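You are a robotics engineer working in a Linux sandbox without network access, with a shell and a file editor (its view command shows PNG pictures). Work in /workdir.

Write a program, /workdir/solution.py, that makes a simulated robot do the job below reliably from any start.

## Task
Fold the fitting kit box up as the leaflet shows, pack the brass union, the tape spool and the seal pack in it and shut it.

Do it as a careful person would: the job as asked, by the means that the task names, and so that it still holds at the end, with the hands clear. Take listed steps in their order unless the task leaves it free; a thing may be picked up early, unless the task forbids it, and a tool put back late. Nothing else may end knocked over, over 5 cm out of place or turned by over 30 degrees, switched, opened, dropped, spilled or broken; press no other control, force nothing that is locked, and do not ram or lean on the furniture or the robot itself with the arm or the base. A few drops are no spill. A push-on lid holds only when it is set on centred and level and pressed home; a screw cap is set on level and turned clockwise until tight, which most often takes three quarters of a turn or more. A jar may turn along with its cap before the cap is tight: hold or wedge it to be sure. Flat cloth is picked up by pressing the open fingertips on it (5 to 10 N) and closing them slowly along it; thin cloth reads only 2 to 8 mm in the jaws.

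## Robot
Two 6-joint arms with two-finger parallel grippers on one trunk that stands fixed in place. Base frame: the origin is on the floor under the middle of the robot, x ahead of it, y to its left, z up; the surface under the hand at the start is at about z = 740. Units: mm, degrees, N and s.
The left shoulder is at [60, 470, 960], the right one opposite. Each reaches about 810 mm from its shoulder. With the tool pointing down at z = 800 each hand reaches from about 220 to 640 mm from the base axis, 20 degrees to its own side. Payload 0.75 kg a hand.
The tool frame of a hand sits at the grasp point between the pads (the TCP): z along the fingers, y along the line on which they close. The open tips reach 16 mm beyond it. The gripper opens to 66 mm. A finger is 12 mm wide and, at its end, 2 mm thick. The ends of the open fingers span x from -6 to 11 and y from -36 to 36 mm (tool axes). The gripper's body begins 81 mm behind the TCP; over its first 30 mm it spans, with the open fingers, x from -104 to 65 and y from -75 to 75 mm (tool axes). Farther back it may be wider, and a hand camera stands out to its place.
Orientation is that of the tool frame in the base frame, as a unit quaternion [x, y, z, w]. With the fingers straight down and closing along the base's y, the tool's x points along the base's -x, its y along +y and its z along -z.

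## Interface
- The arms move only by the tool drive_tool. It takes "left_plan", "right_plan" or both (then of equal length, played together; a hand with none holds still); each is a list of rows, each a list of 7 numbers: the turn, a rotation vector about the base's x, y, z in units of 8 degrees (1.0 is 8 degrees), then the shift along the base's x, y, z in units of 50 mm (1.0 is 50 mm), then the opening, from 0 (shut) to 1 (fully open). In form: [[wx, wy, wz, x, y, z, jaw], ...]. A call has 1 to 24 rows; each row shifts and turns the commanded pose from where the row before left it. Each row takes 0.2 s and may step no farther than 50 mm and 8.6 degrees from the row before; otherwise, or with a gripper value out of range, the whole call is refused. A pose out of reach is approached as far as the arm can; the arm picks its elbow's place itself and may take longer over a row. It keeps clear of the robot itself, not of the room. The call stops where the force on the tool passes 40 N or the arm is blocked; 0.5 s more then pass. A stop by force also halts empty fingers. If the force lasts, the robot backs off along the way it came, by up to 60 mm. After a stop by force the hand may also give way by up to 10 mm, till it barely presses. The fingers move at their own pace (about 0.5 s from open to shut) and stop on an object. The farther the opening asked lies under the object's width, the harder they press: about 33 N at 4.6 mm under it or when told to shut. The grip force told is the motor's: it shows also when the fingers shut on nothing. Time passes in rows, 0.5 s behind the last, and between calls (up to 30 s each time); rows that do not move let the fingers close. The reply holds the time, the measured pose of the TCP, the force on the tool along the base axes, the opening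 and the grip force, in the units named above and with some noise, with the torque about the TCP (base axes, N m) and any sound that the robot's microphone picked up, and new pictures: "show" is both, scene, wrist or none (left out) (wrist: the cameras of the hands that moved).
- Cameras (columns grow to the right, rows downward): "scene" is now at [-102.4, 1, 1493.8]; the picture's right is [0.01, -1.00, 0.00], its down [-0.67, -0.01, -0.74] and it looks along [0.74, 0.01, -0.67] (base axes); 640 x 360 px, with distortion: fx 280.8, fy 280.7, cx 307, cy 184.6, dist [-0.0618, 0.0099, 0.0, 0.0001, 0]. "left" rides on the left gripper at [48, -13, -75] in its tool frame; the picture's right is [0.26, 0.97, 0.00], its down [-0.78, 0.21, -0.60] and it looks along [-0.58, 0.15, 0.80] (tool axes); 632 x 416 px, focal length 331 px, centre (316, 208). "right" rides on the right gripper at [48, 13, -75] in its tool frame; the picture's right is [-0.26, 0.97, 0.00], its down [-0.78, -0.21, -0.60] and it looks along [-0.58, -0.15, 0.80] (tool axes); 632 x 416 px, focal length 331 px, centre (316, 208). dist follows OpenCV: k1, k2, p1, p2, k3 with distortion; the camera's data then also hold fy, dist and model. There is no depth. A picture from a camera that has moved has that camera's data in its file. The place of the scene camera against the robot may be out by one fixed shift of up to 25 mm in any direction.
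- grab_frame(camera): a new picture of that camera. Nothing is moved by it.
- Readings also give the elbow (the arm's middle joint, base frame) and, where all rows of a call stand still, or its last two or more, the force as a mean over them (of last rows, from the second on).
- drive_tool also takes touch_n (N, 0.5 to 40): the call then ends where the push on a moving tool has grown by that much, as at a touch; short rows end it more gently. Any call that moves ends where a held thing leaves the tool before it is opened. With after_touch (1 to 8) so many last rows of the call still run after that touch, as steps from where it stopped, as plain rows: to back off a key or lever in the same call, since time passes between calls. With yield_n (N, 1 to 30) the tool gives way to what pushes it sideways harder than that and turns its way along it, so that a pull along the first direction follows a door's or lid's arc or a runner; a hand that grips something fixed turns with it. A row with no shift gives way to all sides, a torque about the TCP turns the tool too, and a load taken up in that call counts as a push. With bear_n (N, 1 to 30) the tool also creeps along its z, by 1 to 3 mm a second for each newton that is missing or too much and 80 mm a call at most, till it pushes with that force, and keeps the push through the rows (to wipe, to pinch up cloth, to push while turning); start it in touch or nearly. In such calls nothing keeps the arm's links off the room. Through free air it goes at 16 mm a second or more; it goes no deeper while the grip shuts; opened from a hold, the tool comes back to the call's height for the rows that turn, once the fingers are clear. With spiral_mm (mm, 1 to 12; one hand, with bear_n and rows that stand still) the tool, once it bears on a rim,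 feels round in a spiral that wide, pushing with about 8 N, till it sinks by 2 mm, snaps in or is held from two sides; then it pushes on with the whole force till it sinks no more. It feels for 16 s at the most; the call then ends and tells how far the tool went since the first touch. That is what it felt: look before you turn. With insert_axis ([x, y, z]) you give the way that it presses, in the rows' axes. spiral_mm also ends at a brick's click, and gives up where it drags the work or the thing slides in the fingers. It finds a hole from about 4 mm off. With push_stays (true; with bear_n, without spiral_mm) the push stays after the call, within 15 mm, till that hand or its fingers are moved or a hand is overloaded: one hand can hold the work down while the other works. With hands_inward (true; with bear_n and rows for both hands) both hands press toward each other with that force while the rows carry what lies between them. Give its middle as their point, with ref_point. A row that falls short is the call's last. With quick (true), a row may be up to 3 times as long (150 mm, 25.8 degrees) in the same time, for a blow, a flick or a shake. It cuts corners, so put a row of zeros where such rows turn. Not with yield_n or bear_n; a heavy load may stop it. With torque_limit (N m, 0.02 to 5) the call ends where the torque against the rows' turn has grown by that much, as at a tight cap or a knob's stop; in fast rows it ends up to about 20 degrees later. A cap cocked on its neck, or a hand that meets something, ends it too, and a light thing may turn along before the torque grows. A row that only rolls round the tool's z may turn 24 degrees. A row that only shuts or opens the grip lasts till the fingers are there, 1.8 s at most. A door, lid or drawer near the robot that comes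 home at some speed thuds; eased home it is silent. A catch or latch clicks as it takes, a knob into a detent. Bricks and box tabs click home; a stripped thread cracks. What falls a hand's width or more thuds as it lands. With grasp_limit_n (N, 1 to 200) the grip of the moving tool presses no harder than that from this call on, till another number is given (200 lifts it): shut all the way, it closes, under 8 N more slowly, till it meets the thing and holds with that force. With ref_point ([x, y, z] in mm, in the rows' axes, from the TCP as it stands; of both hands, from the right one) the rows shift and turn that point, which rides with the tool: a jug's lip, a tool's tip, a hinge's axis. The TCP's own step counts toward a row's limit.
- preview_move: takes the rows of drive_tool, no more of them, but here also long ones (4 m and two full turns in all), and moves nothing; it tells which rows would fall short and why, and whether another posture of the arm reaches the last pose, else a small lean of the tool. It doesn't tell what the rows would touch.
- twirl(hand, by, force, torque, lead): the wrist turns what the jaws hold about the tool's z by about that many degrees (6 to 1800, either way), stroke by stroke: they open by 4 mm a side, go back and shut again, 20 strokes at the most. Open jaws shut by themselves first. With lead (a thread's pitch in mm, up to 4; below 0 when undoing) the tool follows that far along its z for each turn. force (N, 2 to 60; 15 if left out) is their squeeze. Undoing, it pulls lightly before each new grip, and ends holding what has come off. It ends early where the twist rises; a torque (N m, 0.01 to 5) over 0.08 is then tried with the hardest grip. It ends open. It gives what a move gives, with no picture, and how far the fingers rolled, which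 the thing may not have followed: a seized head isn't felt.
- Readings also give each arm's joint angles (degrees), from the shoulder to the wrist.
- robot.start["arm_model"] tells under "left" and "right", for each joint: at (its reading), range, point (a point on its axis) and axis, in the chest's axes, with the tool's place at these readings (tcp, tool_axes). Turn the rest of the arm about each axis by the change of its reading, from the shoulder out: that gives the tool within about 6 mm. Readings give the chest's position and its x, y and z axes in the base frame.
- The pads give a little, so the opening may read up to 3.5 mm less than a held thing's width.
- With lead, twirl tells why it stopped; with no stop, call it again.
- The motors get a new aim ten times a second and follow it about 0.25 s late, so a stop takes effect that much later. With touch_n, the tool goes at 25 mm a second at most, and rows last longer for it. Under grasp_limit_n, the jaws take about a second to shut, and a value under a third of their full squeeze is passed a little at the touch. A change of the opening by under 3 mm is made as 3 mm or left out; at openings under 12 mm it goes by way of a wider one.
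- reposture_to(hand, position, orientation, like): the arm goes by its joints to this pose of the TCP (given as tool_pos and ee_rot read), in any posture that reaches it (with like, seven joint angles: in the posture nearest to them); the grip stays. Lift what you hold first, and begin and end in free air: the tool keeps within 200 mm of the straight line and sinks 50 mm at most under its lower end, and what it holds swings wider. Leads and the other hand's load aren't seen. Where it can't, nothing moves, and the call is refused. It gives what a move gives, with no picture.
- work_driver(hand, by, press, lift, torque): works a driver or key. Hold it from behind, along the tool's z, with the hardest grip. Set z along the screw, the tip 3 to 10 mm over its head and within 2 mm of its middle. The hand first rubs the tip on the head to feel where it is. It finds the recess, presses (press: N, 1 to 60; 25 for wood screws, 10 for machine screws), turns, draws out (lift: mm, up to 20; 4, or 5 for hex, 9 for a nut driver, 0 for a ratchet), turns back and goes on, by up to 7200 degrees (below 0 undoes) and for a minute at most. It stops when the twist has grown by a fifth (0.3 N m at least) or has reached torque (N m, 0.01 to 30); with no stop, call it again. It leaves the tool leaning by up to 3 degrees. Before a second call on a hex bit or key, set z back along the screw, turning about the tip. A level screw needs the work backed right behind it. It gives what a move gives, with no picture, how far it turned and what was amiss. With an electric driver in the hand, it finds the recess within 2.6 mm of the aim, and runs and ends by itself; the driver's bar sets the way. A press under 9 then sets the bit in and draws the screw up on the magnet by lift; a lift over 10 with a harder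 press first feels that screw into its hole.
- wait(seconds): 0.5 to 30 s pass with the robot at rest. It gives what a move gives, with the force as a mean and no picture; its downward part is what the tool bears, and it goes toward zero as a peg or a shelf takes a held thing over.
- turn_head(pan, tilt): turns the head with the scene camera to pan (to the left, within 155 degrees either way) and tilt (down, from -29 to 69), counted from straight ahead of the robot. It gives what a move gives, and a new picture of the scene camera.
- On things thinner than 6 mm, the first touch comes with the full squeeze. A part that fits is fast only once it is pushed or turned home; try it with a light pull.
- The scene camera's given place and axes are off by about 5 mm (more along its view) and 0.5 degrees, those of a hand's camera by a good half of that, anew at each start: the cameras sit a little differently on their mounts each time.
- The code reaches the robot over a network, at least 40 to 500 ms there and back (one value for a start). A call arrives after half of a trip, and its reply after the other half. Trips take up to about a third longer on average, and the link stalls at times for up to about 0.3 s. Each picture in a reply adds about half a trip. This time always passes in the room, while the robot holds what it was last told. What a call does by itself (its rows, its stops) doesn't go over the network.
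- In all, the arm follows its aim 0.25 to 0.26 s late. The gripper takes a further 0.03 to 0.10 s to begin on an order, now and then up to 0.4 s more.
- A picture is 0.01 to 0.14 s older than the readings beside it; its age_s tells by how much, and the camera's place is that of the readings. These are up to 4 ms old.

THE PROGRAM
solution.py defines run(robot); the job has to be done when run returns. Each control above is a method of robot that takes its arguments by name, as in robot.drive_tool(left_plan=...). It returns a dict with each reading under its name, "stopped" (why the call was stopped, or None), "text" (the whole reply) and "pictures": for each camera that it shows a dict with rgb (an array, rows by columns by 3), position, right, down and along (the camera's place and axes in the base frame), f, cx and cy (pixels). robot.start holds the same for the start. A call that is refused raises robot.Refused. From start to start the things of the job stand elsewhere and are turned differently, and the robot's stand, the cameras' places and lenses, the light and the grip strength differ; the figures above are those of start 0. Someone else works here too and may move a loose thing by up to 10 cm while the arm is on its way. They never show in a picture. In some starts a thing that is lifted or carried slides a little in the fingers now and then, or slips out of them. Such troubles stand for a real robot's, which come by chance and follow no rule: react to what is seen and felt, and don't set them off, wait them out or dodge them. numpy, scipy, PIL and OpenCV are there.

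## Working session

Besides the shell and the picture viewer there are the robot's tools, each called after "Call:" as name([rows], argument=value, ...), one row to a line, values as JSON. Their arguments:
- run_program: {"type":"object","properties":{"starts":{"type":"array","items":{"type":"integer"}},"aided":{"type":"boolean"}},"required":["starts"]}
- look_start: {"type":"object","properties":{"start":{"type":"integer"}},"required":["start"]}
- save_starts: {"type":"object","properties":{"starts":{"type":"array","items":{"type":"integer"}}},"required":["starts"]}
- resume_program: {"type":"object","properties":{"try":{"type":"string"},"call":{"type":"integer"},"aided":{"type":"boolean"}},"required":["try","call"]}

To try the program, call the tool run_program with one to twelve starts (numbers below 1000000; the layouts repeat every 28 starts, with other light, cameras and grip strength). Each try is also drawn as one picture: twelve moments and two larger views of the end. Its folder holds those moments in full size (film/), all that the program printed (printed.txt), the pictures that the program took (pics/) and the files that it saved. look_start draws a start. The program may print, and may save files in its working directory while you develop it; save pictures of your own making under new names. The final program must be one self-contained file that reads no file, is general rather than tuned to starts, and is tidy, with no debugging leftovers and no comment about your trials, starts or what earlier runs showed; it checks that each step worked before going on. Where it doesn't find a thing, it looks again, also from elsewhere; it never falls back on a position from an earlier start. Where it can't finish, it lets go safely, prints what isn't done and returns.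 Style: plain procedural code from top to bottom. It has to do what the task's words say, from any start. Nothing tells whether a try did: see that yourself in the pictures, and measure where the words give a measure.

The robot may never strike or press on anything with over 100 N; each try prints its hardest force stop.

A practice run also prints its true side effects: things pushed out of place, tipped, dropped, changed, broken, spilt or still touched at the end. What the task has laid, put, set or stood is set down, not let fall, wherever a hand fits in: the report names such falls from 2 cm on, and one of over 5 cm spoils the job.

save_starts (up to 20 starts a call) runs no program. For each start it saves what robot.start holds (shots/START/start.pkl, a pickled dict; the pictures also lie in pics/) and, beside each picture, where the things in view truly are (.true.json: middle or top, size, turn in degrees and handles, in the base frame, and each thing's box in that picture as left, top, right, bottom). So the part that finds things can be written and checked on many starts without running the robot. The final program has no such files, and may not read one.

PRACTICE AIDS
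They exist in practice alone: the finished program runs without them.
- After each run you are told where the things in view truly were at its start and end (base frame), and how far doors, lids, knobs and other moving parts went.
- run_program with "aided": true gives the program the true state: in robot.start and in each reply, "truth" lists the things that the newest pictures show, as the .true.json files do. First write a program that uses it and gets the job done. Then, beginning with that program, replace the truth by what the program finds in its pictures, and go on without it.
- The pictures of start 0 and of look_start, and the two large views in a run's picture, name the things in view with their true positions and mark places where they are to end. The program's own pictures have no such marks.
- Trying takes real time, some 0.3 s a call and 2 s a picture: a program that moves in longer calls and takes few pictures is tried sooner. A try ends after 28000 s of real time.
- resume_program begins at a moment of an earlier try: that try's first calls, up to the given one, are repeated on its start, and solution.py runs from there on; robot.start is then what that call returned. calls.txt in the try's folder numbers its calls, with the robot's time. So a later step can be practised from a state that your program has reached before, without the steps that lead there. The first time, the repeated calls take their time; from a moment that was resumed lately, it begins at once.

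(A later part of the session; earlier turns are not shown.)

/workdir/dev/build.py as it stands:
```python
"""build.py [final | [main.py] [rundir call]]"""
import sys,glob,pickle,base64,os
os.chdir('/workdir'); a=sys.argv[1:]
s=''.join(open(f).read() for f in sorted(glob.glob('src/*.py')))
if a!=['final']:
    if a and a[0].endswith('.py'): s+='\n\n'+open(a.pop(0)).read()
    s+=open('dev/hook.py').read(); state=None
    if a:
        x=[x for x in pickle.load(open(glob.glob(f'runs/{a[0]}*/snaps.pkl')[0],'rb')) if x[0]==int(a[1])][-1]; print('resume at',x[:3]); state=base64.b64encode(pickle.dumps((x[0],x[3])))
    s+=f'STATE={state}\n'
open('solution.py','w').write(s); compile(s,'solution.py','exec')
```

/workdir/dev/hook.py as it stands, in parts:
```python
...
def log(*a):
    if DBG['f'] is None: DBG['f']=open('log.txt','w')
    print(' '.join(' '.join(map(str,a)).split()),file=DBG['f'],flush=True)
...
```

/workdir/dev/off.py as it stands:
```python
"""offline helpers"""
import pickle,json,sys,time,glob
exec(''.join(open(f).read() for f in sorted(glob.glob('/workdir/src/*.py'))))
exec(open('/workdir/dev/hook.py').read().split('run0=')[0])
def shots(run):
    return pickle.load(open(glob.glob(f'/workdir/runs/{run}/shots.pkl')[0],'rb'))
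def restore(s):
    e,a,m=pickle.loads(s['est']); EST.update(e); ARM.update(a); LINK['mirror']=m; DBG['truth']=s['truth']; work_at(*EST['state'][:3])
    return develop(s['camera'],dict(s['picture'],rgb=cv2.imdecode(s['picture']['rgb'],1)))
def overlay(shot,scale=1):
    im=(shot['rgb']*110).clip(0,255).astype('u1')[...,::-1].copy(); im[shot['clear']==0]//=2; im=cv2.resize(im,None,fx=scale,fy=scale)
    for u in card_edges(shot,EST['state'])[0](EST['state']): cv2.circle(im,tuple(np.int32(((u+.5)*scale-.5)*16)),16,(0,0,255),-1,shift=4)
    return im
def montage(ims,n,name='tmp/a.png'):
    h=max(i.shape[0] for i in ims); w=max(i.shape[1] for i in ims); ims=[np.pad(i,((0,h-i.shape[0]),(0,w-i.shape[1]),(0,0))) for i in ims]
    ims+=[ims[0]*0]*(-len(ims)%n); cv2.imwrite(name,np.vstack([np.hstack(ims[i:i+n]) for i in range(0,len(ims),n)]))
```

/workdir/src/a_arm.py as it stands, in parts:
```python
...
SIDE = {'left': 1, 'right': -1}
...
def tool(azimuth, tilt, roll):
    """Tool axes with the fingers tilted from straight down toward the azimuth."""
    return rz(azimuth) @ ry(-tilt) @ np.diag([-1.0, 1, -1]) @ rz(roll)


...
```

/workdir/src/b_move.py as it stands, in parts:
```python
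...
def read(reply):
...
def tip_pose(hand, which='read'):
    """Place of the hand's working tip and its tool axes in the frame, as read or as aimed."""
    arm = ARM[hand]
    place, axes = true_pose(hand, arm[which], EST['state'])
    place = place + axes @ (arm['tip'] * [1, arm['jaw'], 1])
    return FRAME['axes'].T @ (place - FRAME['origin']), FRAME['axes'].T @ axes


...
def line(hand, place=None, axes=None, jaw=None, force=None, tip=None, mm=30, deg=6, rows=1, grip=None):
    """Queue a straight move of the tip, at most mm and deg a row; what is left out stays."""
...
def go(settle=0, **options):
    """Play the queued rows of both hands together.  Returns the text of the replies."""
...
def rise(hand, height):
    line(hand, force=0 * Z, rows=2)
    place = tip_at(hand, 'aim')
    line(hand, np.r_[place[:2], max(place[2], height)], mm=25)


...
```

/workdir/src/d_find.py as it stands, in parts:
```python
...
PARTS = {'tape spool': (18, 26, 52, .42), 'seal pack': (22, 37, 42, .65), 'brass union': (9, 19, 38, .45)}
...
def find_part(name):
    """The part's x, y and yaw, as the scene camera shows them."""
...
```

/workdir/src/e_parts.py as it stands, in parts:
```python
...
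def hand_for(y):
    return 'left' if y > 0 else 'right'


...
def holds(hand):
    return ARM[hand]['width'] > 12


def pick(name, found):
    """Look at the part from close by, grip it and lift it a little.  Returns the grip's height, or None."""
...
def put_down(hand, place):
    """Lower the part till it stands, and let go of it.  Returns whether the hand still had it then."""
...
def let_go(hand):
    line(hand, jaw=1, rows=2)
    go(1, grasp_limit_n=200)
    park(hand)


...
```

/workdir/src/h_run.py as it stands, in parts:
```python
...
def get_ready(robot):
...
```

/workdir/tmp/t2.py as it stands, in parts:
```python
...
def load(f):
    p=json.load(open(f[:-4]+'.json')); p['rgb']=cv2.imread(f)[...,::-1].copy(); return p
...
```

View /workdir/runs/055_start13/film.png

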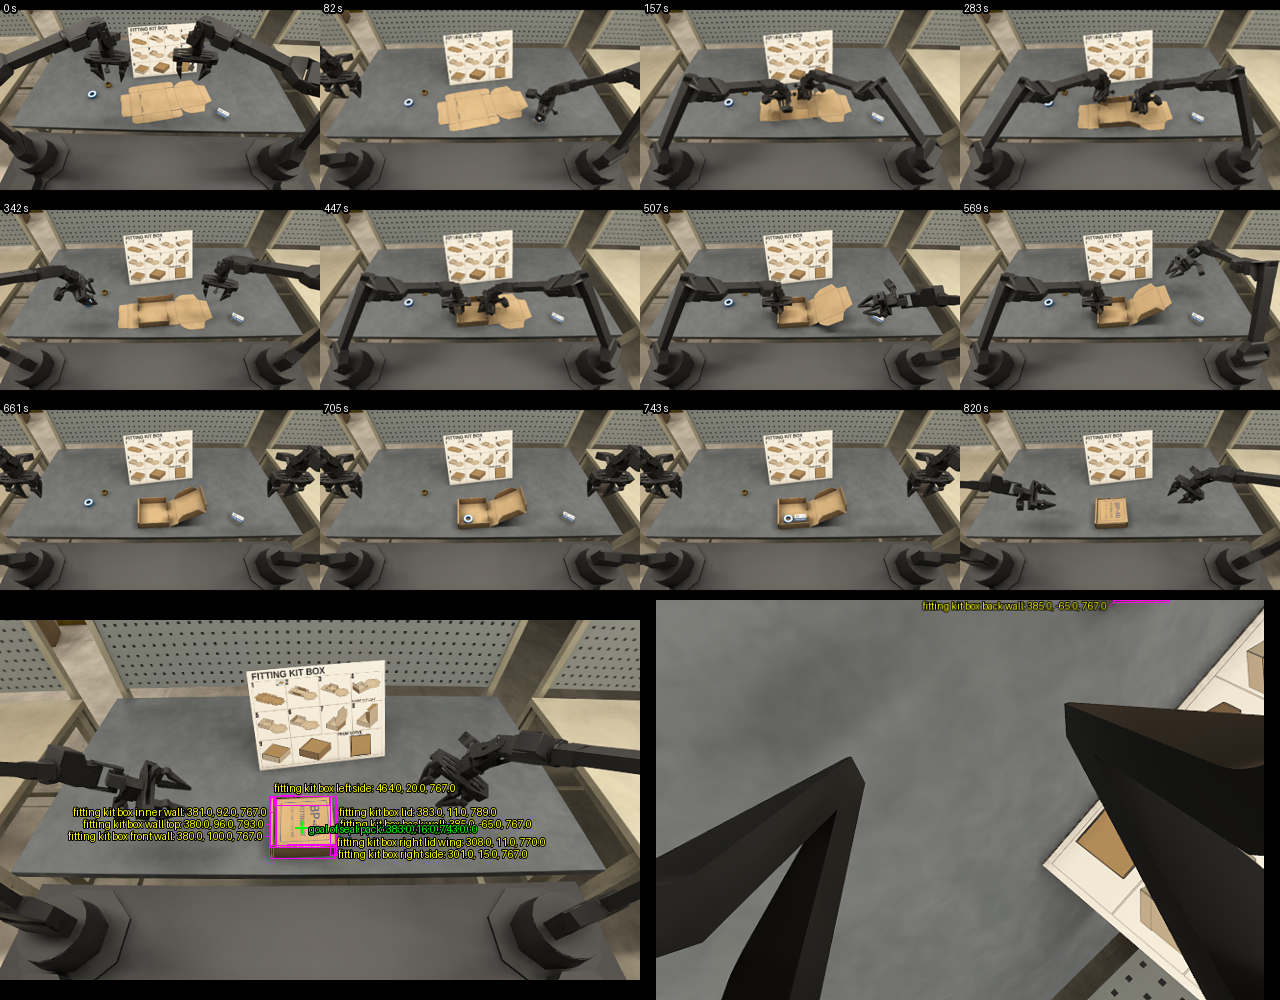

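```bash
cd /workdir && grep -v "park:\|calibrate:\|withdraw:.*g[0-9]*$" runs/055_start13/log.txt | cut -c1-170
```

```text
== get_ready(<<run_path>.Spy object at 0x7f042c7552b0>,) call 0
#3 fit scene 0.99 at 421 14 192 err [-12.7 -4.1 -0. ]
fingers 1.00
#5 fit left 1.00 at 430 18 192 err [-3.9 0.4 0.3]
#7 fit left 0.99 at 430 18 192 err [-4.6 0.6 0.2]
#10 fit left 0.99 at 430 19 192 err [-4.2 1.4 0.1]
#13 fit left 1.00 at 430 19 192 err [-4. 1.2 0.1]
fingers 1.00
#16 fit right 0.99 at 432 19 192 err [-2.2 1.2 0.2]
#18 fit right 1.00 at 432 19 192 err [-2. 1.3 0.3]
#21 fit right 0.98 at 434 19 192 err [-0.7 1.7 0.4]
#24 fit right 1.00 at 434 20 192 err [-0.6 1.7 0.4]
#26 fit scene 0.99 at 434 20 192 err [-0.5 1.5 0. ]
-> None
== move_aside('tape spool',) call 26
-> True
== move_aside('seal pack',) call 27
#30 78s pick:769 r[347 -354 61] e[-2 0 -4] g66
#32 82s pick:778 r[347 -353 32] e[-1 -1 -3] g66
#33 83s pick:781 r[348 -353 3] e[-1 -2 -4] g66
#34 86s pick:783 r[348 -352 3] e[-1 -2 -4] g41
#35 88s pick:786 r[350 -352 22] e[1 -1 -0] g41 seal [350 -353 770 0]
#36 92s put_down:794 r[350 -452 3] e[-2 1 -0] g41 seal [350 -454 751 0]
#37 93s put_down:797 r[350 -453 0] e[-2 0 -2] g52
#38 95s put_down:799 r[354 -453 74] e[2 0 -1] g52
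#39 96s let_go:805 r[354 -453 75] e[2 0 0] g66
-> False
== move_aside('seal pack',) call 40
-> True
== move_aside('brass union',) call 41
-> True
== drag_blank(array([433.5, 5. , 184. ]),) call 42
#43 fit scene 0.99 at 434 20 192 err [-0.5 1.5 0. ]
#44 106s hover:855 l[1 -117 92] e[1 -2 -1] g0 r[-1 216 93] e[-1 1 -0] g0 box[-0 2 -0]
#45 fit scene 0.94 at 434 19 192 err [-0.8 1.5 0.3]
#46 110s drag_blank:892 l[1 -116 3] e[1 -1 -0] g0 r[-2 217 3] e[-2 2 -0] g0 box[-0 2 -0]
#47 113s drag_blank:905 l[4 -117 3] e[4 -1 -0] g0 r[-3 219 3] e[-1 2 -0] g0 box[-3 0 3]
#48 fit scene 0.97 at 436 7 187 err [-0.8 1.6 0.3]
#49 116s drag_blank:905 l[3 -115 3] e[2 1 -0] g0 r[10 222 3] e[-3 2 -0] g0 box[-2 2 1]
#50 fit scene 0.99 at 435 5 186 err [-0.6 1.5 0.4]
#51 119s withdraw:311 l[1 -116 119] e[1 0 -1] g0 r[19 221 118] e[1 0 -2] g0 box[-0 2 -0]
#52 121s withdraw:316 l[36 -279 160] e[0 2 -0] g66 r[93 274 159] e[-1 -2 -1] g66 box[-0 2 -0]
#53 fit scene 0.97 at 435 5 186 err [-0.7 1.9 0.4]
-> True
== fold_side(1,) call 53
#54 126s hover:855 l[107 -20 79] e[0 0 -1] g66 r[-52 35 92] e[-2 0 -1] g0 box[-1 2 -0]
#56 fit scene 0.93 at 435 5 186 err [-0.7 1.7 0.3]
#56 fit left 1.00 at 435 5 186 err [-0.5 2. 0.3]
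#57 131s fold_side:947 r[-53 36 3] e[-3 1 -0] g0 box[-1 2 -0]
#58 134s lift_edge:922 l[140 -22 0] e[1 -2 0] g66 box[-1 2 -0]
#59 137s lift_edge:933 l[126 -23 23] e[-1 -3 -1] g66 r[-54 36 3] e[-4 1 -0] g0 s+=27
#60 138s lift_edge:937 l[141 -23 20] e[-1 0 -4] g66 r[-54 36 3] e[-4 1 -0] g0 s+=8
#62 fit left 0.97 at 437 6 185 err [-0. 2.1 0.4]
#62 fit scene 0.89 at 436 6 185 err [-0.4 2.2 0.4]
#64 148s fold_side:963 l[51 -18 25] e[2 2 3] g66 r[-53 36 3] e[-4 1 -0] g0 box[-0 2 -1] s+=143 e+-=-15 e++=-15
#65 waited box[-0 2 -1] s+=151 e+-=-45 e++=-45
#66 160s withdraw:311 l[101 -53 119] e[1 -3 -1] g66 r[-50 38 118] e[-1 2 -2] g0 box[-0 2 -1] e+-=-21 s+=89 e++=-21
#67 163s withdraw:316 l[41 -278 160] e[1 1 -0] g66 r[91 279 159] e[-2 1 -1] g66 box[-0 2 -1]
#68 fit scene 0.89 at 437 6 185 err [-0.2 1.7 0.3] e+--0/-21 e++-0/-21
-> True
== drag_blank(array([385., 5., 184.]),) call 68
#69 fit scene 0.89 at 437 6 185 err [-0.1 1.7 0.3] e+--0/-21 e++-0/-21
#70 170s hover:855 l[0 -116 92] e[0 -1 -1] g0 r[-2 216 91] e[-2 1 -2] g0 box[-0 2 -0]
#71 fit scene 0.84 at 437 6 185 err [-0.2 1.9 0.2] e+--0/-21 e++-0/-21
#72 174s drag_blank:892 l[-2 -114 3] e[-2 1 -0] g0 r[-2 216 3] e[-2 1 -0] g0 box[-0 2 -0]
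#73 177s drag_blank:905 l[-6 -116 3] e[-4 -3 -0] g0 r[-6 219 3] e[-3 2 0] g0 box[-13 1 1] top=1
#74 fit scene 0.86 at 397 6 185 err [-0.5 1.6 0.5] e+--0/-21 e++-0/-21
#75 180s drag_blank:905 l[3 -117 3] e[-1 -1 -0] g0 r[10 220 3] e[-1 1 0] g0 box[-3 1 0]
#76 fit scene 0.86 at 388 6 185 err [-0.5 1.8 0.4] e+--0/-21 e++-0/-21
#79 fit scene 0.89 at 388 6 185 err [-0.4 1.7 0.4] e+--0/-21 e++-0/-21
-> True
== fold_side(-1,) call 79
#80 190s hover:855 l[-107 -21 81] e[0 -1 1] g66 r[49 37 92] e[-1 2 -1] g0 box[-0 2 -0]
#82 fit scene 0.85 at 388 6 185 err [-0.2 1.5 0.3] e+--0/-21 e++-0/-21
#82 fit left 0.98 at 388 6 185 err [-0.2 1.5 0.3] e+--0/-21 e++-0/-21
#83 195s fold_side:947 r[45 35 3] e[-5 0 0] g0
#84 198s lift_edge:922 l[-139 -21 1] e[-1 -1 1] g65
#85 201s lift_edge:933 l[-126 -23 24] e[1 -3 -1] g66 r[46 34 3] e[-4 -1 0] g0 s-=26
#86 202s lift_edge:937 l[-144 -23 25] e[-2 0 2] g66 r[45 34 3] e[-5 -1 -0] g0 s-=7
#88 fit left 0.00 at 388 6 185 err [ 0.8 0.9 -0.1] e+--0/-21 e++-0/-21 s-12/7
#88 fit scene 0.86 at 387 7 185 err [0.1 1.6 0.3] e+--0/-21 e++-0/-21
#90 212s fold_side:963 l[-52 -20 26] e[-2 0 4] g66 r[45 34 3] e[-4 -1 -0] g0 s-=141 e--=-10 e-+=-10
#91 waited s-=149 e--=-38 e-+=-38
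#92 224s withdraw:311 l[-98 -48 119] e[2 2 -1] g66 r[50 36 116] e[1 1 -4] g0 s-=88 e--=-18 e-+=-18
#94 fit scene 0.83 at 386 8 186 err [0. 1.6 0.1] e+--0/-21 e++-0/-21 s-84/88 e---0/-18 e-+-0/-18
-> True
== drag_blank(array([385., 5., 184.]),) call 94
#95 fit scene 0.83 at 386 8 186 err [0. 1.7 0.1] e+--0/-21 e++-0/-21 s-84/88 e---0/-18 e-+-0/-18
-> True
== fold_ear(1, -1) call 95
#96 230s hover:855 l[90 -117 95] e[1 0 -1] g66 r[0 111 112] e[0 1 -1] g0 box[0 2 -0]
#98 fit scene 0.83 at 386 8 186 err [-0.2 1.9 0.3] e+--0/-21 e++-0/-21 s-84/88 e---0/-18 e-+-0/-18
#98 fit left 0.00 at 386 8 186 err [-0.2 1.9 0.3] e+--0/-21 e++-0/-21 s-84/88 e---0/-18 e-+-0/-18
#99 234s fold_ear:990 l[89 -118 30] e[1 -1 -1] g66 r[-2 110 3] e[-2 0 0] g0
#100 237s fold_ear:992 l[89 -118 29] e[1 -2 -2] g2 e+-=-10
#101 242s fold_ear:996 l[64 -41 31] e[0 2 0] g2 e+-=153
#104 258s withdraw:311 l[39 -80 119] e[-4 -2 -1] g23 r[-1 109 119] e[-1 -1 -1] g0 box[-3 1 -1] e+-=89
#105 260s withdraw:316 l[-15 -273 160] e[-2 -1 0] g66 r[44 283 159] e[-2 -2 -1] g66 box[-3 1 -1]
#106 fit scene 0.89 at 389 9 185 err [0. 1.6 0.4] e++-0/-21 s-84/88 e---0/-18 e-+-0/-18
-> True
== drag_blank(array([385., 5., 184.]),) call 106
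#107 fit scene 0.88 at 389 9 185 err [0.1 1.7 0.4] e++-0/-21 s-84/88 e---0/-18 e-+-0/-18
-> True
== fold_ear(-1, -1) call 107
#108 266s hover:855 l[-98 -115 97] e[0 -1 1] g66 r[0 110 113] e[0 0 -0] g0 box[0 2 -0]
#110 fit scene 0.87 at 389 9 185 err [-0.1 1.8 0.4] e++-0/-21 s-84/88 e---0/-18 e-+-0/-18
#110 fit left 0.67 at 389 9 185 err [-0.5 1.9 0.4] e++-0/-21 s-84/88 e---0/-18 e-+-0/-18
#111 271s fold_ear:990 l[-98 -114 32] e[0 -1 1] g66 r[-3 110 3] e[-3 0 0] g0
#112 273s fold_ear:992 l[-99 -114 31] e[-1 -1 -0] g2 e--=-24 s-=89
#114 283s fold_ear:996 l[-63 -41 31] e[2 2 0] g2 e--=152
#117 299s withdraw:311 l[-43 -79 118] e[0 -1 -2] g23 r[-1 110 118] e[-1 0 -2] g0 e--=90
#119 fit scene 0.92 at 389 10 185 err [-0.1 1.6 0.2] e++-0/-21 s-84/89 e-+-0/-18
-> True
== drag_blank(array([385., 5., 184.]),) call 119
#120 fit scene 0.91 at 389 10 185 err [-0.1 1.7 0.2] e++-0/-21 s-84/89 e-+-0/-18
-> True
== fold_ear(1, 1) call 120
#121 306s hover:855 l[-1 -111 112] e[-1 -1 -1] g0 r[97 116 95] e[-1 2 -1] g66 box[0 2 -0]
#123 fit scene 0.83 at 389 10 185 err [-0. 1.8 0.3] e++-0/-21 s-84/89 e-+-0/-18
#123 fit right 0.00 at 389 10 185 err [-0. 1.8 0.3] e++-0/-21 s-84/89 e-+-0/-18
#124 310s fold_ear:990 l[0 -111 3] e[0 -1 0] g0 r[96 115 30] e[-1 2 -1] g66 box[-0 3 -0]
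#125 312s fold_ear:992 r[98 115 29] e[0 2 -2] g2 box[-1 3 -0] e++=-24
#127 322s fold_ear:996 r[63 46 28] e[-1 3 -3] g2 box[-1 3 -0] e++=153 s+=91
#128 waited box[-1 3 -0] s-=88
#130 338s withdraw:311 l[-1 -111 121] e[-1 -1 1] g0 r[41 80 117] e[-2 2 -3] g24 box[-4 2 -0] e++=90 s+=90
#131 340s withdraw:316 l[-4 -270 161] e[1 1 1] g66 r[43 286 159] e[-2 -1 -1] g66 box[-4 1 -0]
#132 fit scene 0.97 at 392 10 185 err [-0.5 1.7 0.5] s+86/90 s-84/88 e-+-0/-18
-> True
== drag_blank(array([385., 5., 184.]),) call 132
#133 fit scene 0.97 at 392 10 185 err [-0.5 1.8 0.5] s-84/88 e-+-0/-18
-> True
== fold_ear(-1, 1) call 133
#134 347s hover:855 l[-1 -110 112] e[-1 0 -1] g0 r[-99 115 96] e[-1 2 0] g66 box[-0 2 -0]
#136 fit scene 0.96 at 392 10 185 err [-0.6 1.8 0.4] s-84/88 e-+-0/-18
#136 fit right 0.82 at 393 10 185 err [0.2 1.4 0.4] s-84/88 e-+-0/-18
#137 352s fold_ear:990 l[-2 -111 3] e[-2 -1 0] g0 r[-99 113 32] e[-1 0 1] g66 box[0 2 -1]
#138 354s fold_ear:992 r[-97 114 29] e[1 1 -2] g2 box[0 2 -1] e-+=-25
#140 364s fold_ear:996 r[-64 45 30] e[1 2 -1] g2 box[0 2 -1] e-+=152
#141 waited box[-0 2 -0]
#143 380s withdraw:311 l[-1 -110 121] e[-1 0 1] g0 r[-41 79 117] e[1 1 -3] g23 e-+=90
#145 fit scene 1.00 at 392 11 186 err [-0. 1.6 0.5] s-85/88
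-> True
== drag_blank(array([385., 5., 184.]),) call 145
#146 fit scene 1.00 at 392 11 186 err [0. 1.7 0.5] s-85/88
-> True
== fold_front() call 146
#147 388s hover:855 l[-1 -165 80] e[-1 0 -0] g66 r[-1 38 114] e[-1 0 1] g0 box[0 2 -0]
#149 fit scene 0.99 at 392 11 186 err [-0.2 1.9 0.5] s-85/88
#149 fit left 1.00 at 392 11 186 err [-0.2 1.4 0.5] s-85/88
#150 393s fold_front:1094 r[-2 39 3] e[-2 1 -0] g0 box[-2 1 -0] e-+=91
#151 396s lift_edge:922 l[0 -195 1] e[0 -1 1] g66 box[-2 1 -0]
#152 400s lift_edge:933 l[2 -145 82] e[2 13 7] g66 r[-2 39 3] e[-2 1 -0] g0 box[-2 1 -0] inner=10 top=13 front=41
#153 401s lift_edge:937 l[-1 -184 82] e[-3 2 -0] g66 r[-2 38 3] e[-2 0 -0] g0 box[-2 1 -0] inner=0 top=2 front=14
#155 fit left 0.00 at 392 11 186 err [-1.8 1. 0.1] s-85/88
#155 fit scene 0.99 at 394 12 186 err [0.3 1.9 0.2] s-85/88
#157 411s raise_front:1034 l[2 -44 48] e[2 -3 -6] g56 r[0 39 3] e[-2 0 -0] g0 box[-0 2 -0] top=90 front=90 inner=12 e+-=90 s-=89
#158 waited box[-0 2 -0] top=92 inner=10
#159 416s raise_front:1037 l[-1 -57 77] e[-1 1 -1] g56 r[0 39 3] e[-3 0 -0] g0 top=65 inner=3 front=78
#160 418s roll_inner_wall:1048 l[-2 -46 51] e[-2 -3 -3] g54 r[0 39 3] e[-3 0 -0] g0 top=94 inner=11 front=80 e--=92 e+-=91 s-=90
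STOP stopped in row 4 (left hand): the held thing left the tool; the commanded pose is now the
#162 421s roll_inner_wall:1048 l[-2 -48 34] e[-2 -1 -3] g42 r[0 39 3] e[-2 0 -0] g0 top=87 front=86 inner=40 e--=90 e+-=89
#163 423s roll_inner_wall:1048 l[0 -59 23] e[0 -1 -1] g27 r[0 39 3] e[-2 0 -0] g0 front=89 inner=57 top=96 e--=90
#164 425s roll_inner_wall:1048 l[0 -67 22] e[0 7 2] g20 r[0 38 3] e[-2 0 -0] g0 inner=64
#165 427s pinch_inner_wall:1056 l[0 -83 15] e[0 1 1] g28 r[0 38 3] e[-2 0 -0] g0 inner=58
#166 429s pinch_inner_wall:1058 l[0 -83 16] e[0 1 2] g19 r[0 38 3] e[-2 0 -0] g0 inner=78 top=86
#167 431s pinch_inner_wall:1063 l[0 -85 14] e[0 -2 0] g12 r[0 38 3] e[-2 0 0] g0 front=90 inner=109 top=70
#168 433s pinch_inner_wall:1056 l[-1 -85 13] e[-1 -1 -1] g20 r[0 38 3] e[-2 0 -0] g0
#169 434s pinch_inner_wall:1058 l[-1 -84 13] e[-1 0 -1] g8 r[0 38 3] e[-3 0 0] g0 inner=110
#170 436s pinch_inner_wall:1066 l[0 -92 13] e[0 -2 -1] g26 r[0 38 3] e[-3 0 0] g0 inner=109
#171 440s lock_tabs:1074 l[2 -79 17] e[2 0 -3] g8
#172 441s lock_tabs:1077 l[2 -79 16] e[2 0 -2] g9 inner=107 top=74
SOUND ['heard: click, click']
#173 442s lock_tabs:1077 l[2 -79 15] e[2 0 -3] g9 inner=100 top=80
#174 444s lock_tabs:1077 l[2 -79 13] e[2 0 -5] g9
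#175 445s lock_tabs:1077 l[3 -79 8] e[3 0 -10] g9
#176 447s lock_tabs:1082 l[3 -80 6] e[0 -1 -3] g26 inner=99
#178 454s lock_tabs:1087 l[1 -78 54] e[1 -1 -1] g0 top=90 inner=89
#181 fit scene 0.98 at 394 15 186 err [-0.3 2.6 0.3] s-85/90
-> True
== grip_tray() call 181
#182 463s hover:855 l[1 -80 84] e[1 -2 -1] g66 box[-0 3 -0]
#184 fit scene 0.95 at 394 14 186 err [-0.2 2.4 0.2] s-85/90
#184 fit left 0.00 at 394 14 186 err [-0.2 2.4 0.2] s-85/90
#185 468s grip_tray:1128 l[1 -80 12] e[1 -2 -0] g8 inner=90
-> True
== centre_tray() call 185
#186 470s centre_tray:1143 l[1 -82 13] e[0 -2 -1] g8 box[0 -3 -0]
#187 fit scene 0.97 at 385 9 184 err [0.7 1.7 0. ] s-85/90
#188 473s centre_tray:1147 l[2 -79 12] e[0 -2 -1] g8 box[2 0 -0]
-> None
== raise_back() call 188
#189 477s raise_back:1158 r[0 372 167] e[0 2 -3] g0 box[2 -0 -0]
#190 480s raise_back:1161 l[0 -90 14] e[0 -3 -2] g8 box[1 -22 -1]t39 back=-3
#191 482s raise_back:1163 r[0 172 180] e[0 0 -3] g0 box[1 -17 -1]t39 lid=-1
#192 485s raise_back:1168 l[-3 -82 12] e[-3 -4 -0] g8 r[-2 149 132] e[-2 3 -5] g0 box[-3 -2 1]t2 lid=11
#193 487s raise_back:1171 r[1 84 149] e[1 1 -3] g0 box[-3 -2 1]t1
#194 waited box[-3 -2 1]t1 lid=8
#195 500s raise_back:1177 r[-1 362 197] e[-1 2 -3] g66 box[-3 -2 0] back=36
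#196 fit scene 0.98 at 388 13 184 err [-0.2 1.6 0.1] lid-0/8 s-85/90
-> True
== centre_tray() call 196
#197 502s centre_tray:1143 l[-3 -81 12] e[-2 -4 -1] g8 box[-3 -2 -0]
#198 fit scene 0.98 at 388 9 184 err [ 0.1 1.5 -0.2] lid-0/8 s-85/90
#199 504s centre_tray:1147 l[0 -78 11] e[0 0 -1] g8
-> None
== fold_wing(1,) call 199
#200 506s hover:855 r[108 298 170] e[-1 0 -2] g66
#202 fit scene 0.97 at 388 9 184 err [ 0.2 1.5 -0.1] lid-0/8 s-85/90
#202 fit right 0.83 at 387 9 184 err [-0.2 1.8 -0.1] lid-0/8 s-85/90
#203 511s fold_wing:1203 r[109 214 98] e[0 1 -6] g2 lid=1
#204 516s fold_wing:1208 r[56 146 153] e[1 1 -4] g2 w+=133 flap=-9
#206 530s fold_wing:1215 r[83 279 195] e[1 0 -1] g27 flap=-1 w+=79 lid=-1
-> True
== crease_wing(1,) call 206
#207 535s hover:855 r[71 295 163] e[1 0 -4] g66
#209 fit scene 0.97 at 387 10 184 err [-0.1 1.9 0.4] s-85/90
#209 fit right 0.74 at 387 11 184 err [-0.5 2.4 0.2] s-85/90
STOP stopped in row 7 (right hand): the held thing left the tool; the commanded pose is now the
#212 546s crease_wing:1236 r[51 154 142] e[4 -1 -5] g10 box[-2 2 1] w+=163 lid=3 back=60
#213 waited box[-2 2 1] w+=160
#214 560s crease_wing:1243 r[68 292 169] e[-1 -1 -1] g66 box[-2 2 1] w+=96 lid=-0 back=37
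-> True
== centre_tray() call 214
#215 561s centre_tray:1147 l[-1 -77 11] e[0 -1 -1] g8 box[-2 2 1]
-> None
== fold_wing(-1,) call 215
#217 568s hover:855 r[-109 299 172] e[0 3 -1] g66 box[-2 2 1]
#219 fit scene 0.97 at 388 11 185 err [-0.4 2.1 0.2] s-85/90
#219 fit right 0.26 at 388 11 185 err [-0.4 2.1 0.2] s-85/90
#220 573s fold_wing:1203 r[-111 211 104] e[-2 0 -1] g2 box[-0 2 -0] w-=16 lid=2 back=34
#221 577s fold_wing:1208 r[-53 172 142] e[1 1 -1] g2 box[-1 2 -0] w-=132 flap=-3 lid=3 back=47
#222 waited box[-1 2 0]
#223 591s fold_wing:1215 r[-80 279 196] e[2 1 -2] g27 box[-1 2 -0] flap=-1 w-=78 back=36 lid=-0
-> True
== crease_wing(-1,) call 223
#225 599s hover:855 r[-69 293 167] e[1 0 -2] g66 box[-0 2 -0]
#227 fit scene 0.97 at 388 11 185 err [-0.4 2.1 0.1] s-85/90
#227 fit right 0.38 at 388 11 185 err [-0.4 2.1 0.1] s-85/90
STOP stopped in row 7 (right hand): the held thing left the tool; the commanded pose is now the
#230 610s crease_wing:1236 r[-53 161 146] e[-7 6 -1] g10 box[2 2 -1] w-=156 lid=3 back=58
#231 waited box[3 2 -2] w-=162 back=60
#232 624s crease_wing:1243 r[-68 294 168] e[1 1 -2] g66 box[3 2 -2] w-=93 lid=-0 back=37
-> True
== centre_tray() call 232
#233 625s centre_tray:1147 l[0 -77 10] e[0 -1 -2] g8 box[3 2 -2]
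-> None
== fold_flap() call 233
#234 630s hover:855 r[0 305 166] e[0 0 -2] g66 box[3 2 -2]
#236 fit scene 0.97 at 385 11 183 err [-0.1 2.1 0.4] s-85/90
#236 fit right 0.93 at 385 11 183 err [-0.2 2.1 0.5] s-85/90
#237 635s fold_flap:1257 r[1 263 132] e[1 0 -5] g2 box[-0 2 -1] flap=0
#238 638s fold_flap:1262 r[0 229 136] e[0 2 0] g2 box[-0 2 -1] flap=106 top=91 lid=3
#239 waited box[-0 2 -1]
#240 652s fold_flap:1269 r[1 231 195] e[1 1 -2] g27 box[-0 2 -1] flap=62 lid=-0
-> True
#241 655s withdraw:311 l[-3 -78 227] e[-1 -2 -3] g39 r[1 231 230] e[1 1 -0] g27 box[-1 6 -1] top=90 back=35
#242 657s withdraw:316 l[1 -271 229] e[2 -1 -1] g66 r[34 289 229] e[2 0 -1] g66 box[-1 6 -1]
== pack('tape spool', [(30, -28), (-32, -28), (30, 36), (-32, 36)]) call 243
#244 fit scene 1.00 at 385 7 182 err [-0.5 1.8 -0.6] flap54/62 s-85/90
#246 664s pick:769 l[462 389 61] e[-1 2 -4] g66
#248 667s pick:778 l[464 389 33] e[0 2 -2] g66
#249 668s pick:781 l[461 387 2] e[-3 2 -4] g66
#250 671s pick:783 l[462 387 2] e[-3 2 -4] g51
#251 672s pick:786 l[461 387 19] e[-3 2 -3] g51 tape [466 386 765 0]
#252 fit scene 0.99 at 386 7 182 err [-0.5 1.7 -0.5] flap54/62 s-85/90
#254 679s pack:1293 l[32 -30 76] e[2 -2 -1] g51 box[-0 2 0] tape [354 32 823 0]
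#255 682s put_down:794 l[31 -29 5] e[3 -3 -0] g51 box[-0 2 0] tape [354 31 752 0]
#256 684s put_down:797 l[30 -30 3] e[1 -3 -2] g62 box[2 1 1] tape [351 32 752 0]
#257 686s put_down:799 l[29 -29 72] e[1 -2 -3] g62 box[3 1 1]
#258 688s let_go:805 l[28 -28 98] e[0 -2 -2] g66 box[3 1 1]
-> True
== pack('seal pack', [(-32, -28), (30, 36), (-32, 36)]) call 259
#260 fit scene 1.00 at 383 8 183 err [-0.3 1.7 -0.4] flap53/62 s-85/90
#262 698s pick:769 r[351 -455 63] e[-1 -2 -2] g66 seal [355 -508 751 0]
#264 701s let_go:805 r[350 -455 62] e[-2 -2 -3] g66 seal [356 -519 751 0]
-> False
== pack('seal pack', [(-32, -28), (30, 36), (-32, 36)]) call 265
#266 fit scene 0.99 at 382 8 183 err [-0.8 1.8 -0.2] flap53/62 s-85/90
#268 710s pick:769 r[357 -518 61] e[-1 1 -4] g66
#270 714s pick:778 r[356 -518 31] e[-2 -1 -4] g66
#271 716s pick:781 r[356 -516 2] e[-4 0 -5] g66
#272 718s pick:783 r[356 -515 2] e[-4 1 -5] g41
#273 720s pick:786 r[359 -516 21] e[-1 0 -2] g41 seal [359 -518 770 1]
#274 fit scene 0.99 at 382 8 183 err [-0.9 2.2 -0.5] flap53/62 s-85/90 e--86/90
#276 728s pack:1293 r[30 34 75] e[0 -2 -2] g41 box[-1 2 1] seal [355 -29 824 1]
#277 731s put_down:794 r[32 38 5] e[2 1 -1] g41 box[-1 2 1] seal [354 -33 754 0]
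#278 733s put_down:797 r[32 39 2] e[2 2 -3] g52 box[-1 2 1]
#279 735s put_down:799 r[31 39 71] e[1 1 -4] g52 box[-1 2 1]
#280 738s let_go:805 r[31 37 197] e[2 -1 -3] g66 box[-1 2 1]
-> True
== pack('brass union', [(-32, -28), (-32, 36)]) call 281
#282 fit scene 1.00 at 382 8 183 err [-0.7 1.6 -0.3] flap53/62 s-85/90 e--86/90
#284 747s pick:769 l[541 306 63] e[-3 0 -2] g66
#286 749s pick:778 l[542 307 32] e[-4 0 -3] g66
#287 750s pick:781 l[548 306 5] e[-1 -1 -1] g66
#288 753s pick:783 l[551 305 4] e[1 -1 -2] g36
#289 755s pick:786 l[549 307 17] e[0 0 -5] g36 brass[545 307 765 0]
#290 fit scene 0.99 at 382 8 183 err [-0.8 2.1 -0.4] flap53/62 s-85/90 e--86/90
#291 761s pack:1293 l[-32 -29 76] e[0 -1 -3] g36 box[-1 2 0] brass[414 43 825 0]
#292 764s put_down:794 l[-31 -30 7] e[1 -3 -0] g36 box[-1 2 0] brass[413 44 755 0]
#293 766s put_down:797 l[-31 -31 3] e[1 -3 -4] g47 box[-1 2 0]
#294 768s put_down:799 l[-32 -28 71] e[0 -1 -4] g47 box[-1 2 0]
#295 770s let_go:805 l[-32 -28 97] e[0 -1 -3] g66 box[-1 2 0]
-> True
== shut_lid() call 296
#297 779s hover:855 l[1 -119 106] e[1 1 -4] g66 r[0 349 216] e[0 -1 -4] g0 box[-1 2 0]
#299 fit scene 1.00 at 382 8 183 err [-0.6 1.9 -0.5] flap53/62 s-85/90 e--86/90
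#299 fit left 0.68 at 381 8 183 err [-1.7 1.9 -0.3] flap53/62 s+86/90 s-85/90 e--84/90
#300 783s shut_lid:1328 l[0 -86 39] e[0 -1 -3] g66 r[0 246 86] e[0 1 -2] g0 box[-2 2 0]
#301 787s shut_lid:1333 l[-1 -85 39] e[-1 0 -3] g66 r[1 82 151] e[1 -1 -1] g0 box[-2 2 1] lid=7 back=86
#302 789s shut_lid:1341 l[0 -84 39] e[0 1 -3] g66 r[2 61 121] e[2 0 -4] g6 box[-2 3 -0] lid=19 back=90
#303 791s shut_lid:1341 l[0 -84 39] e[0 1 -3] g66 r[3 51 103] e[3 -3 -1] g32 box[-1 4 -0] lid=34
#304 792s shut_lid:1341 l[0 -83 40] e[0 2 -2] g66 r[3 45 97] e[3 -3 -1] g51 box[-1 5 -0] lid=42
#305 794s shut_lid:1341 l[1 -83 40] e[1 2 -2] g66 r[2 38 92] e[2 -3 -1] g64 box[-1 5 -0] seal [353 -36 754 0] lid=50
#306 796s shut_lid:1341 l[0 -83 39] e[0 2 -3] g66 r[2 31 77] e[2 -1 -3] g64 box[-1 5 -0] lid=66
#307 798s shut_lid:1351 l[-1 -83 122] e[-1 0 -4] g66 r[2 31 77] e[2 -1 -3] g64 brass[412 49 755 0] tape [350 36 752 0] seal [353 -30 754 0] lid=63
#308 801s shut_lid:1356 l[2 -64 82] e[2 3 -2] g66 r[1 27 75] e[1 -2 -0] g64 box[-2 -3 -1] tape [351 39 752 0] seal [353 -27 754 0] flap=122 lid=66
#309 803s shut_lid:1361 l[7 -67 55] e[7 7 -1] g66 r[1 21 68] e[1 -5 3] g64 box[-3 -5 -1] brass[414 54 755 0] tape [351 42 752 0] flap=123 lid=74
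#310 805s shut_lid:1364 r[1 20 64] e[1 -5 2] g64 box[-3 -6 -1] flap=130 lid=78 s-=89
#311 808s shut_lid:1369 l[1 -171 127] e[1 -1 -3] g66 r[4 23 54] e[4 -2 -8] g64 box[-2 -10 -1] brass[413 58 755 0] tape [350 47 752 0] seal [352 -20 754 0] back=88 e-+=89 
#312 809s shut_lid:1372 r[4 24 51] e[4 -1 -3] g65 box[-2 -10 -1] lid=94 flap=86
#313 waited box[-2 -10 -1] back=89 e++=90
#314 817s withdraw:311 l[2 -171 127] e[2 -1 -3] g66 r[-2 45 117] e[-2 0 -3] g64 box[-2 -10 -1] back=88 e++=90
#315 819s withdraw:316 l[-1 -274 159] e[2 -2 -1] g66 r[27 285 158] e[1 -2 -2] g64 box[-2 -10 -1]
#316 fit scene 0.99 at 381 21 182 err [-1.5 3.1 0.3] back84/88 flap90/86 s+86/90 s-85/89 e--84/90
-> True
END 316 calls {'s+': 90, 'e+-': 89, 'e++': 90, 'top': 90, 's-': 89, 'e--': 90, 'e-+': 89, 'inner': 90, 'front': 90, 'back': 88, 'lid': 94, 'w+': 96, 'flap': 86, 'w-': 93}
```

```bash
cd /workdir && ls -la --time-style=full-iso solution.py runs/055_start13 | head -20; ls runs/055_start13/pics | wc -l; head -5 runs/055_start13/calls.txt | cut -c1-200; cat runs/055_start13/printed.txt | head; ls shots | tr '\n' ' '; df -h /workdir | tail -1
```

```text
-rw-r--r-- 1 agent agent 65048 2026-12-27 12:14:32.610166932 +0000 solution.py

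runs/055_start13:
total 38296
drwxr-xr-x  4 agent agent     4096 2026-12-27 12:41:17.887147277 +0000 .
drwxr-xr-x 60 agent agent     4096 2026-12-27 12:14:50.119218582 +0000 ..
-rw-r--r--  1 agent agent     7033 1970-01-01 00:00:00.000000000 +0000 calls.txt
drwxr-xr-x  2 agent agent     4096 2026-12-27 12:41:17.815147280 +0000 film
-rw-r--r--  1 agent agent  1329888 1970-01-01 00:00:00.000000000 +0000 film.png
-rw-r--r--  1 agent agent    22132 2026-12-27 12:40:35.239149192 +0000 log.txt
drwxr-xr-x  2 agent agent    12288 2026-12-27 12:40:34.929893078 +0000 pics
-rw-r--r--  1 agent agent        0 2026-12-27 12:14:50.668961670 +0000 printed.txt
-rw-r--r--  1 agent agent 36479943 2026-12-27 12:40:35.299149189 +0000 shots.pkl
-rw-r--r--  1 agent agent  1277476 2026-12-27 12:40:35.244048476 +0000 snaps.pkl
-rw-r--r--  1 agent agent    65048 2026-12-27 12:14:50.129307079 +0000 solution.py
190
1 3.7 s drive_tool
2 5.0 s turn_head
3 5.4 s grab_frame
4 10.8 s drive_tool
5 11.0 s grab_frame
0 1 10 11 12 13 14 15 16 17 18 19 2 20 21 22 23 24 25 26 27 3 4 5 6 7 8 9 /dev/vda        252G  2.3G   79G   3% /
```

```bash
cd /workdir && python3 - <<'E'
import json,glob,os
for s in sorted(int(x) for x in os.listdir('shots')):
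    T={}
    for f in glob.glob(f'shots/{s}/pics/*.true.json'):
        d=json.load(open(f))
        d=d if isinstance(d,list) else d.get('things',d)
        for x in d: T[x['name']]=x
    o=f'{s:2d} '
    for n in ('fitting kit box','brass union','tape spool','seal pack'):
        if n in T: o+=f" {n.split()[-1]}[{T[n]['centre'][0]:.0f} {T[n]['centre'][1]:.0f} {T[n].get('yaw',0)%360:.0f}]"
    o+=' '+str([ (k,[round(v) for v in T[k]['centre']]) for k in T if not k.startswith('fitting kit box') and k not in ('brass union','tape spool','seal pack')])
    print(o)
E
```

```text
 0  box[427 121 198] union[558 373 345] spool[355 453 117] pack[548 -279 267] []
 1  box[390 172 192] union[458 434 34] spool[288 491 81] pack[378 -278 87] []
 2  box[462 145 177] union[397 356 130] spool[334 432 352] pack[406 -334 31] []
 3  box[397 87 158] union[585 289 229] spool[526 367 108] pack[453 -349 296] []
 4  box[398 68 184] union[304 326 235] spool[521 303 227] pack[315 -339 154] []
 5  box[487 70 150] union[534 309 15] spool[367 380 166] pack[542 -339 37] []
 6  box[352 32 335] union[537 477 225] spool[256 415 82] pack[468 -232 146] []
 7  box[367 135 186] union[359 409 359] spool[556 307 184] pack[288 -223 328] []
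 8  box[484 187 188] union[583 369 285] spool[448 462 77] pack[502 -245 122] []
 9  box[426 31 198] union[550 282 277] spool[458 366 126] pack[653 -314 31] []
10  box[474 144 179] union[611 360 4] spool[436 420 321] pack[439 -268 290] []
11  box[400 -36 334] union[524 330 76] spool[330 307 206] pack[425 -298 44] []
12  box[436 48 193] union[517 301 56] spool[355 296 237] pack[507 -359 49] []
13  box[434 18 192] union[547 306 296] spool[466 386 74] pack[347 -353 55] []
14  box[450 -3 157] union[643 214 241] spool[505 273 231] pack[468 -439 215] []
15  box[401 95 160] union[613 299 163] spool[445 389 282] pack[396 -283 156] []
16  box[375 116 159] union[532 298 163] spool[363 408 139] pack[397 -334 42] []
17  box[456 99 162] union[516 366 125] spool[434 344 10] pack[463 -337 327] []
18  box[443 64 190] union[438 319 187] spool[319 321 207] pack[566 -357 109] []
19  box[449 83 140] union[592 338 87] spool[417 389 86] pack[442 -318 353] []
20  box[478 57 182] union[471 266 221] spool[542 311 1] pack[643 -386 252] []
21  box[444 56 157] union[635 219 284] spool[350 292 131] pack[510 -378 88] []
22  box[421 74 168] union[582 278 355] spool[474 316 310] pack[325 -431 285] []
23  box[440 42 204] union[359 323 194] spool[517 305 284] pack[341 -443 48] []
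24  box[395 72 185] union[505 430 146] spool[321 335 269] pack[501 -303 298] []
25  box[485 13 168] union[369 277 297] spool[674 222 207] pack[389 -405 72] []
26  box[436 149 183] union[541 429 261] spool[402 417 62] pack[376 -369 155] []
27  box[436 106 195] union[448 377 277] spool[586 318 7] pack[526 -326 179] []
```

```bash
cd /workdir && python3 - <<'E'
import cv2,numpy as np,glob
ims=[]
for s in (9,14,20,21,25,10):
    im=cv2.imread(glob.glob(f'shots/{s}/pics/*scene.png')[0]); cv2.putText(im,str(s),(5,25),0,.8,(0,255,255),2); ims.append(im[:300])
cv2.imwrite('tmp/a.png',np.vstack([np.hstack(ims[i:i+2]) for i in (0,2,4)]))
E
```

```text
(no output)
```

View /workdir/tmp/a.png

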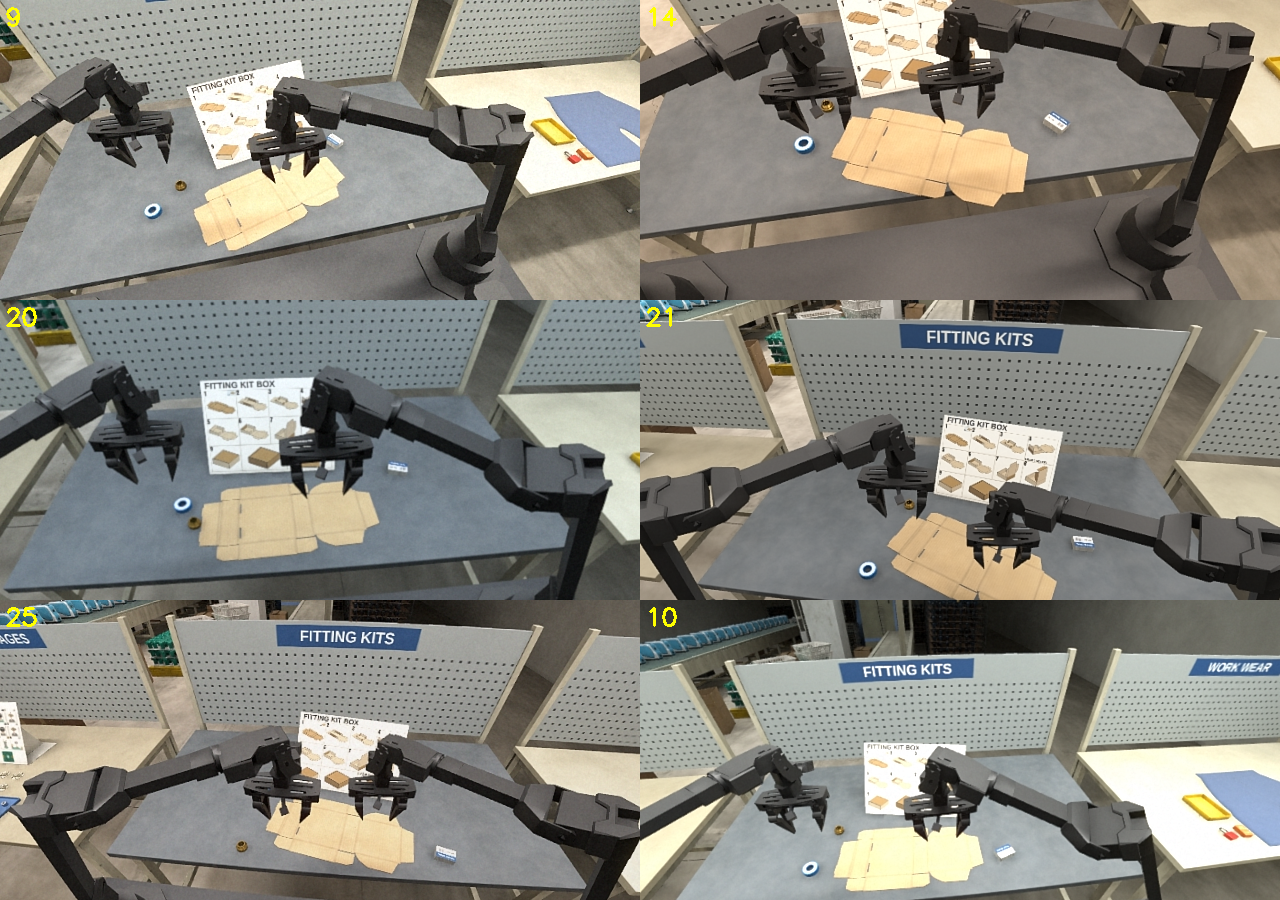

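```bash
cd /workdir && cat > tmp/l.py <<'E'
exec(open('/workdir/dev/off.py').read())
def ray(s,u,v):
    p=pickle.load(open(f'shots/{s}/start.pkl','rb'))['pictures']['scene']
    K=np.array([[p['f'],0,p['cx']],[0,p['fy'],p['cy']],[0,0,1]]); x=cv2.undistortPoints(np.float32([[[u,v]]]),K,np.array(p['dist']))[0,0]
    return np.array(p['position']),x[0]*np.array(p['right'])+x[1]*np.array(p['down'])+np.array(p['along'])
def ground(s,u,v,z=740):
    e,d=ray(s,u,v); return e+d*(z-e[2])/d[2]
for s,pts in {9:[(216,167),(250,158)],14:[(218,97),(280,87)],20:[(208,174),(280,173)],21:[(295,196),(350,202)],25:[(302,199)],10:[(228,213),(280,214)]}.items():
    print(s,[ground(s,*p).round() for p in pts])
for s,u,v in [(9,187,87),(9,301,61),(20,200,80),(21,304,116),(21,423,132),(25,301,112),(25,408,124),(10,224,143),(10,325,145)]:
    print(s,[ground(s,u,v,z).round() for z in (950,980,1010)])
E
python3 tmp/l.py
```

```text
9 [array([614., 160., 740.]), array([632.,  30., 740.])]
14 [array([655., 131., 740.]), array([666., -60., 740.])]
20 [array([670., 252., 740.]), array([654.,  14., 740.])]
21 [array([687., 134., 740.]), array([675., -73., 740.])]
25 [array([600.,  86., 740.])]
10 [array([694., 244., 740.]), array([666.,  23., 740.])]
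9 [array([836., 209., 950.]), array([782., 196., 980.]), array([ 727.,  183., 1010.])]
9 [array([ 924., -237.,  950.]), array([ 865., -224.,  980.]), array([ 806., -212., 1010.])]
20 [array([911., 264., 950.]), array([854., 249., 980.]), array([ 797.,  234., 1010.])]
21 [array([922., 123., 950.]), array([866., 117., 980.]), array([ 810.,  111., 1010.])]
21 [array([ 849., -320.,  950.]), array([ 796., -302.,  980.]), array([ 744., -284., 1010.])]
25 [array([923., 119., 950.]), array([866., 113., 980.]), array([ 809.,  107., 1010.])]
25 [array([ 862., -331.,  950.]), array([ 808., -312.,  980.]), array([ 755., -294., 1010.])]
10 [array([927., 254., 950.]), array([871., 240., 980.]), array([ 815.,  225., 1010.])]
10 [array([ 859., -191.,  950.]), array([ 807., -182.,  980.]), array([ 755., -172., 1010.])]
```

```bash
cd /workdir && cat > tmp/m1.py <<'E'
def main(robot):
    globals()['calibrate']=lambda hand:None
    get_ready(robot)
    for name in PARTS:
        for _ in range(3):
            found=find_part(name); hand=hand_for(found[1]); log('==',name,found)
            height=pick(name,found)
            if height is None:
                let_go(hand); continue
            p,axes=tip_pose(hand,'aim')
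            over=75 if hand=='left' else 200
            rise(hand,over); line(hand,np.array([400,60*SIDE[hand],over]),tool(0,0,0)); go(2)
            line(hand,np.r_[p[:2],over],axes); line(hand,np.r_[p[:2],height+40]); go(2)
            ok=holds(hand) and put_down(hand,np.r_[p[:2],height])
            let_go(hand)
            if ok: break
E
python3 dev/build.py tmp/m1.py
```

```text
(no output)
```

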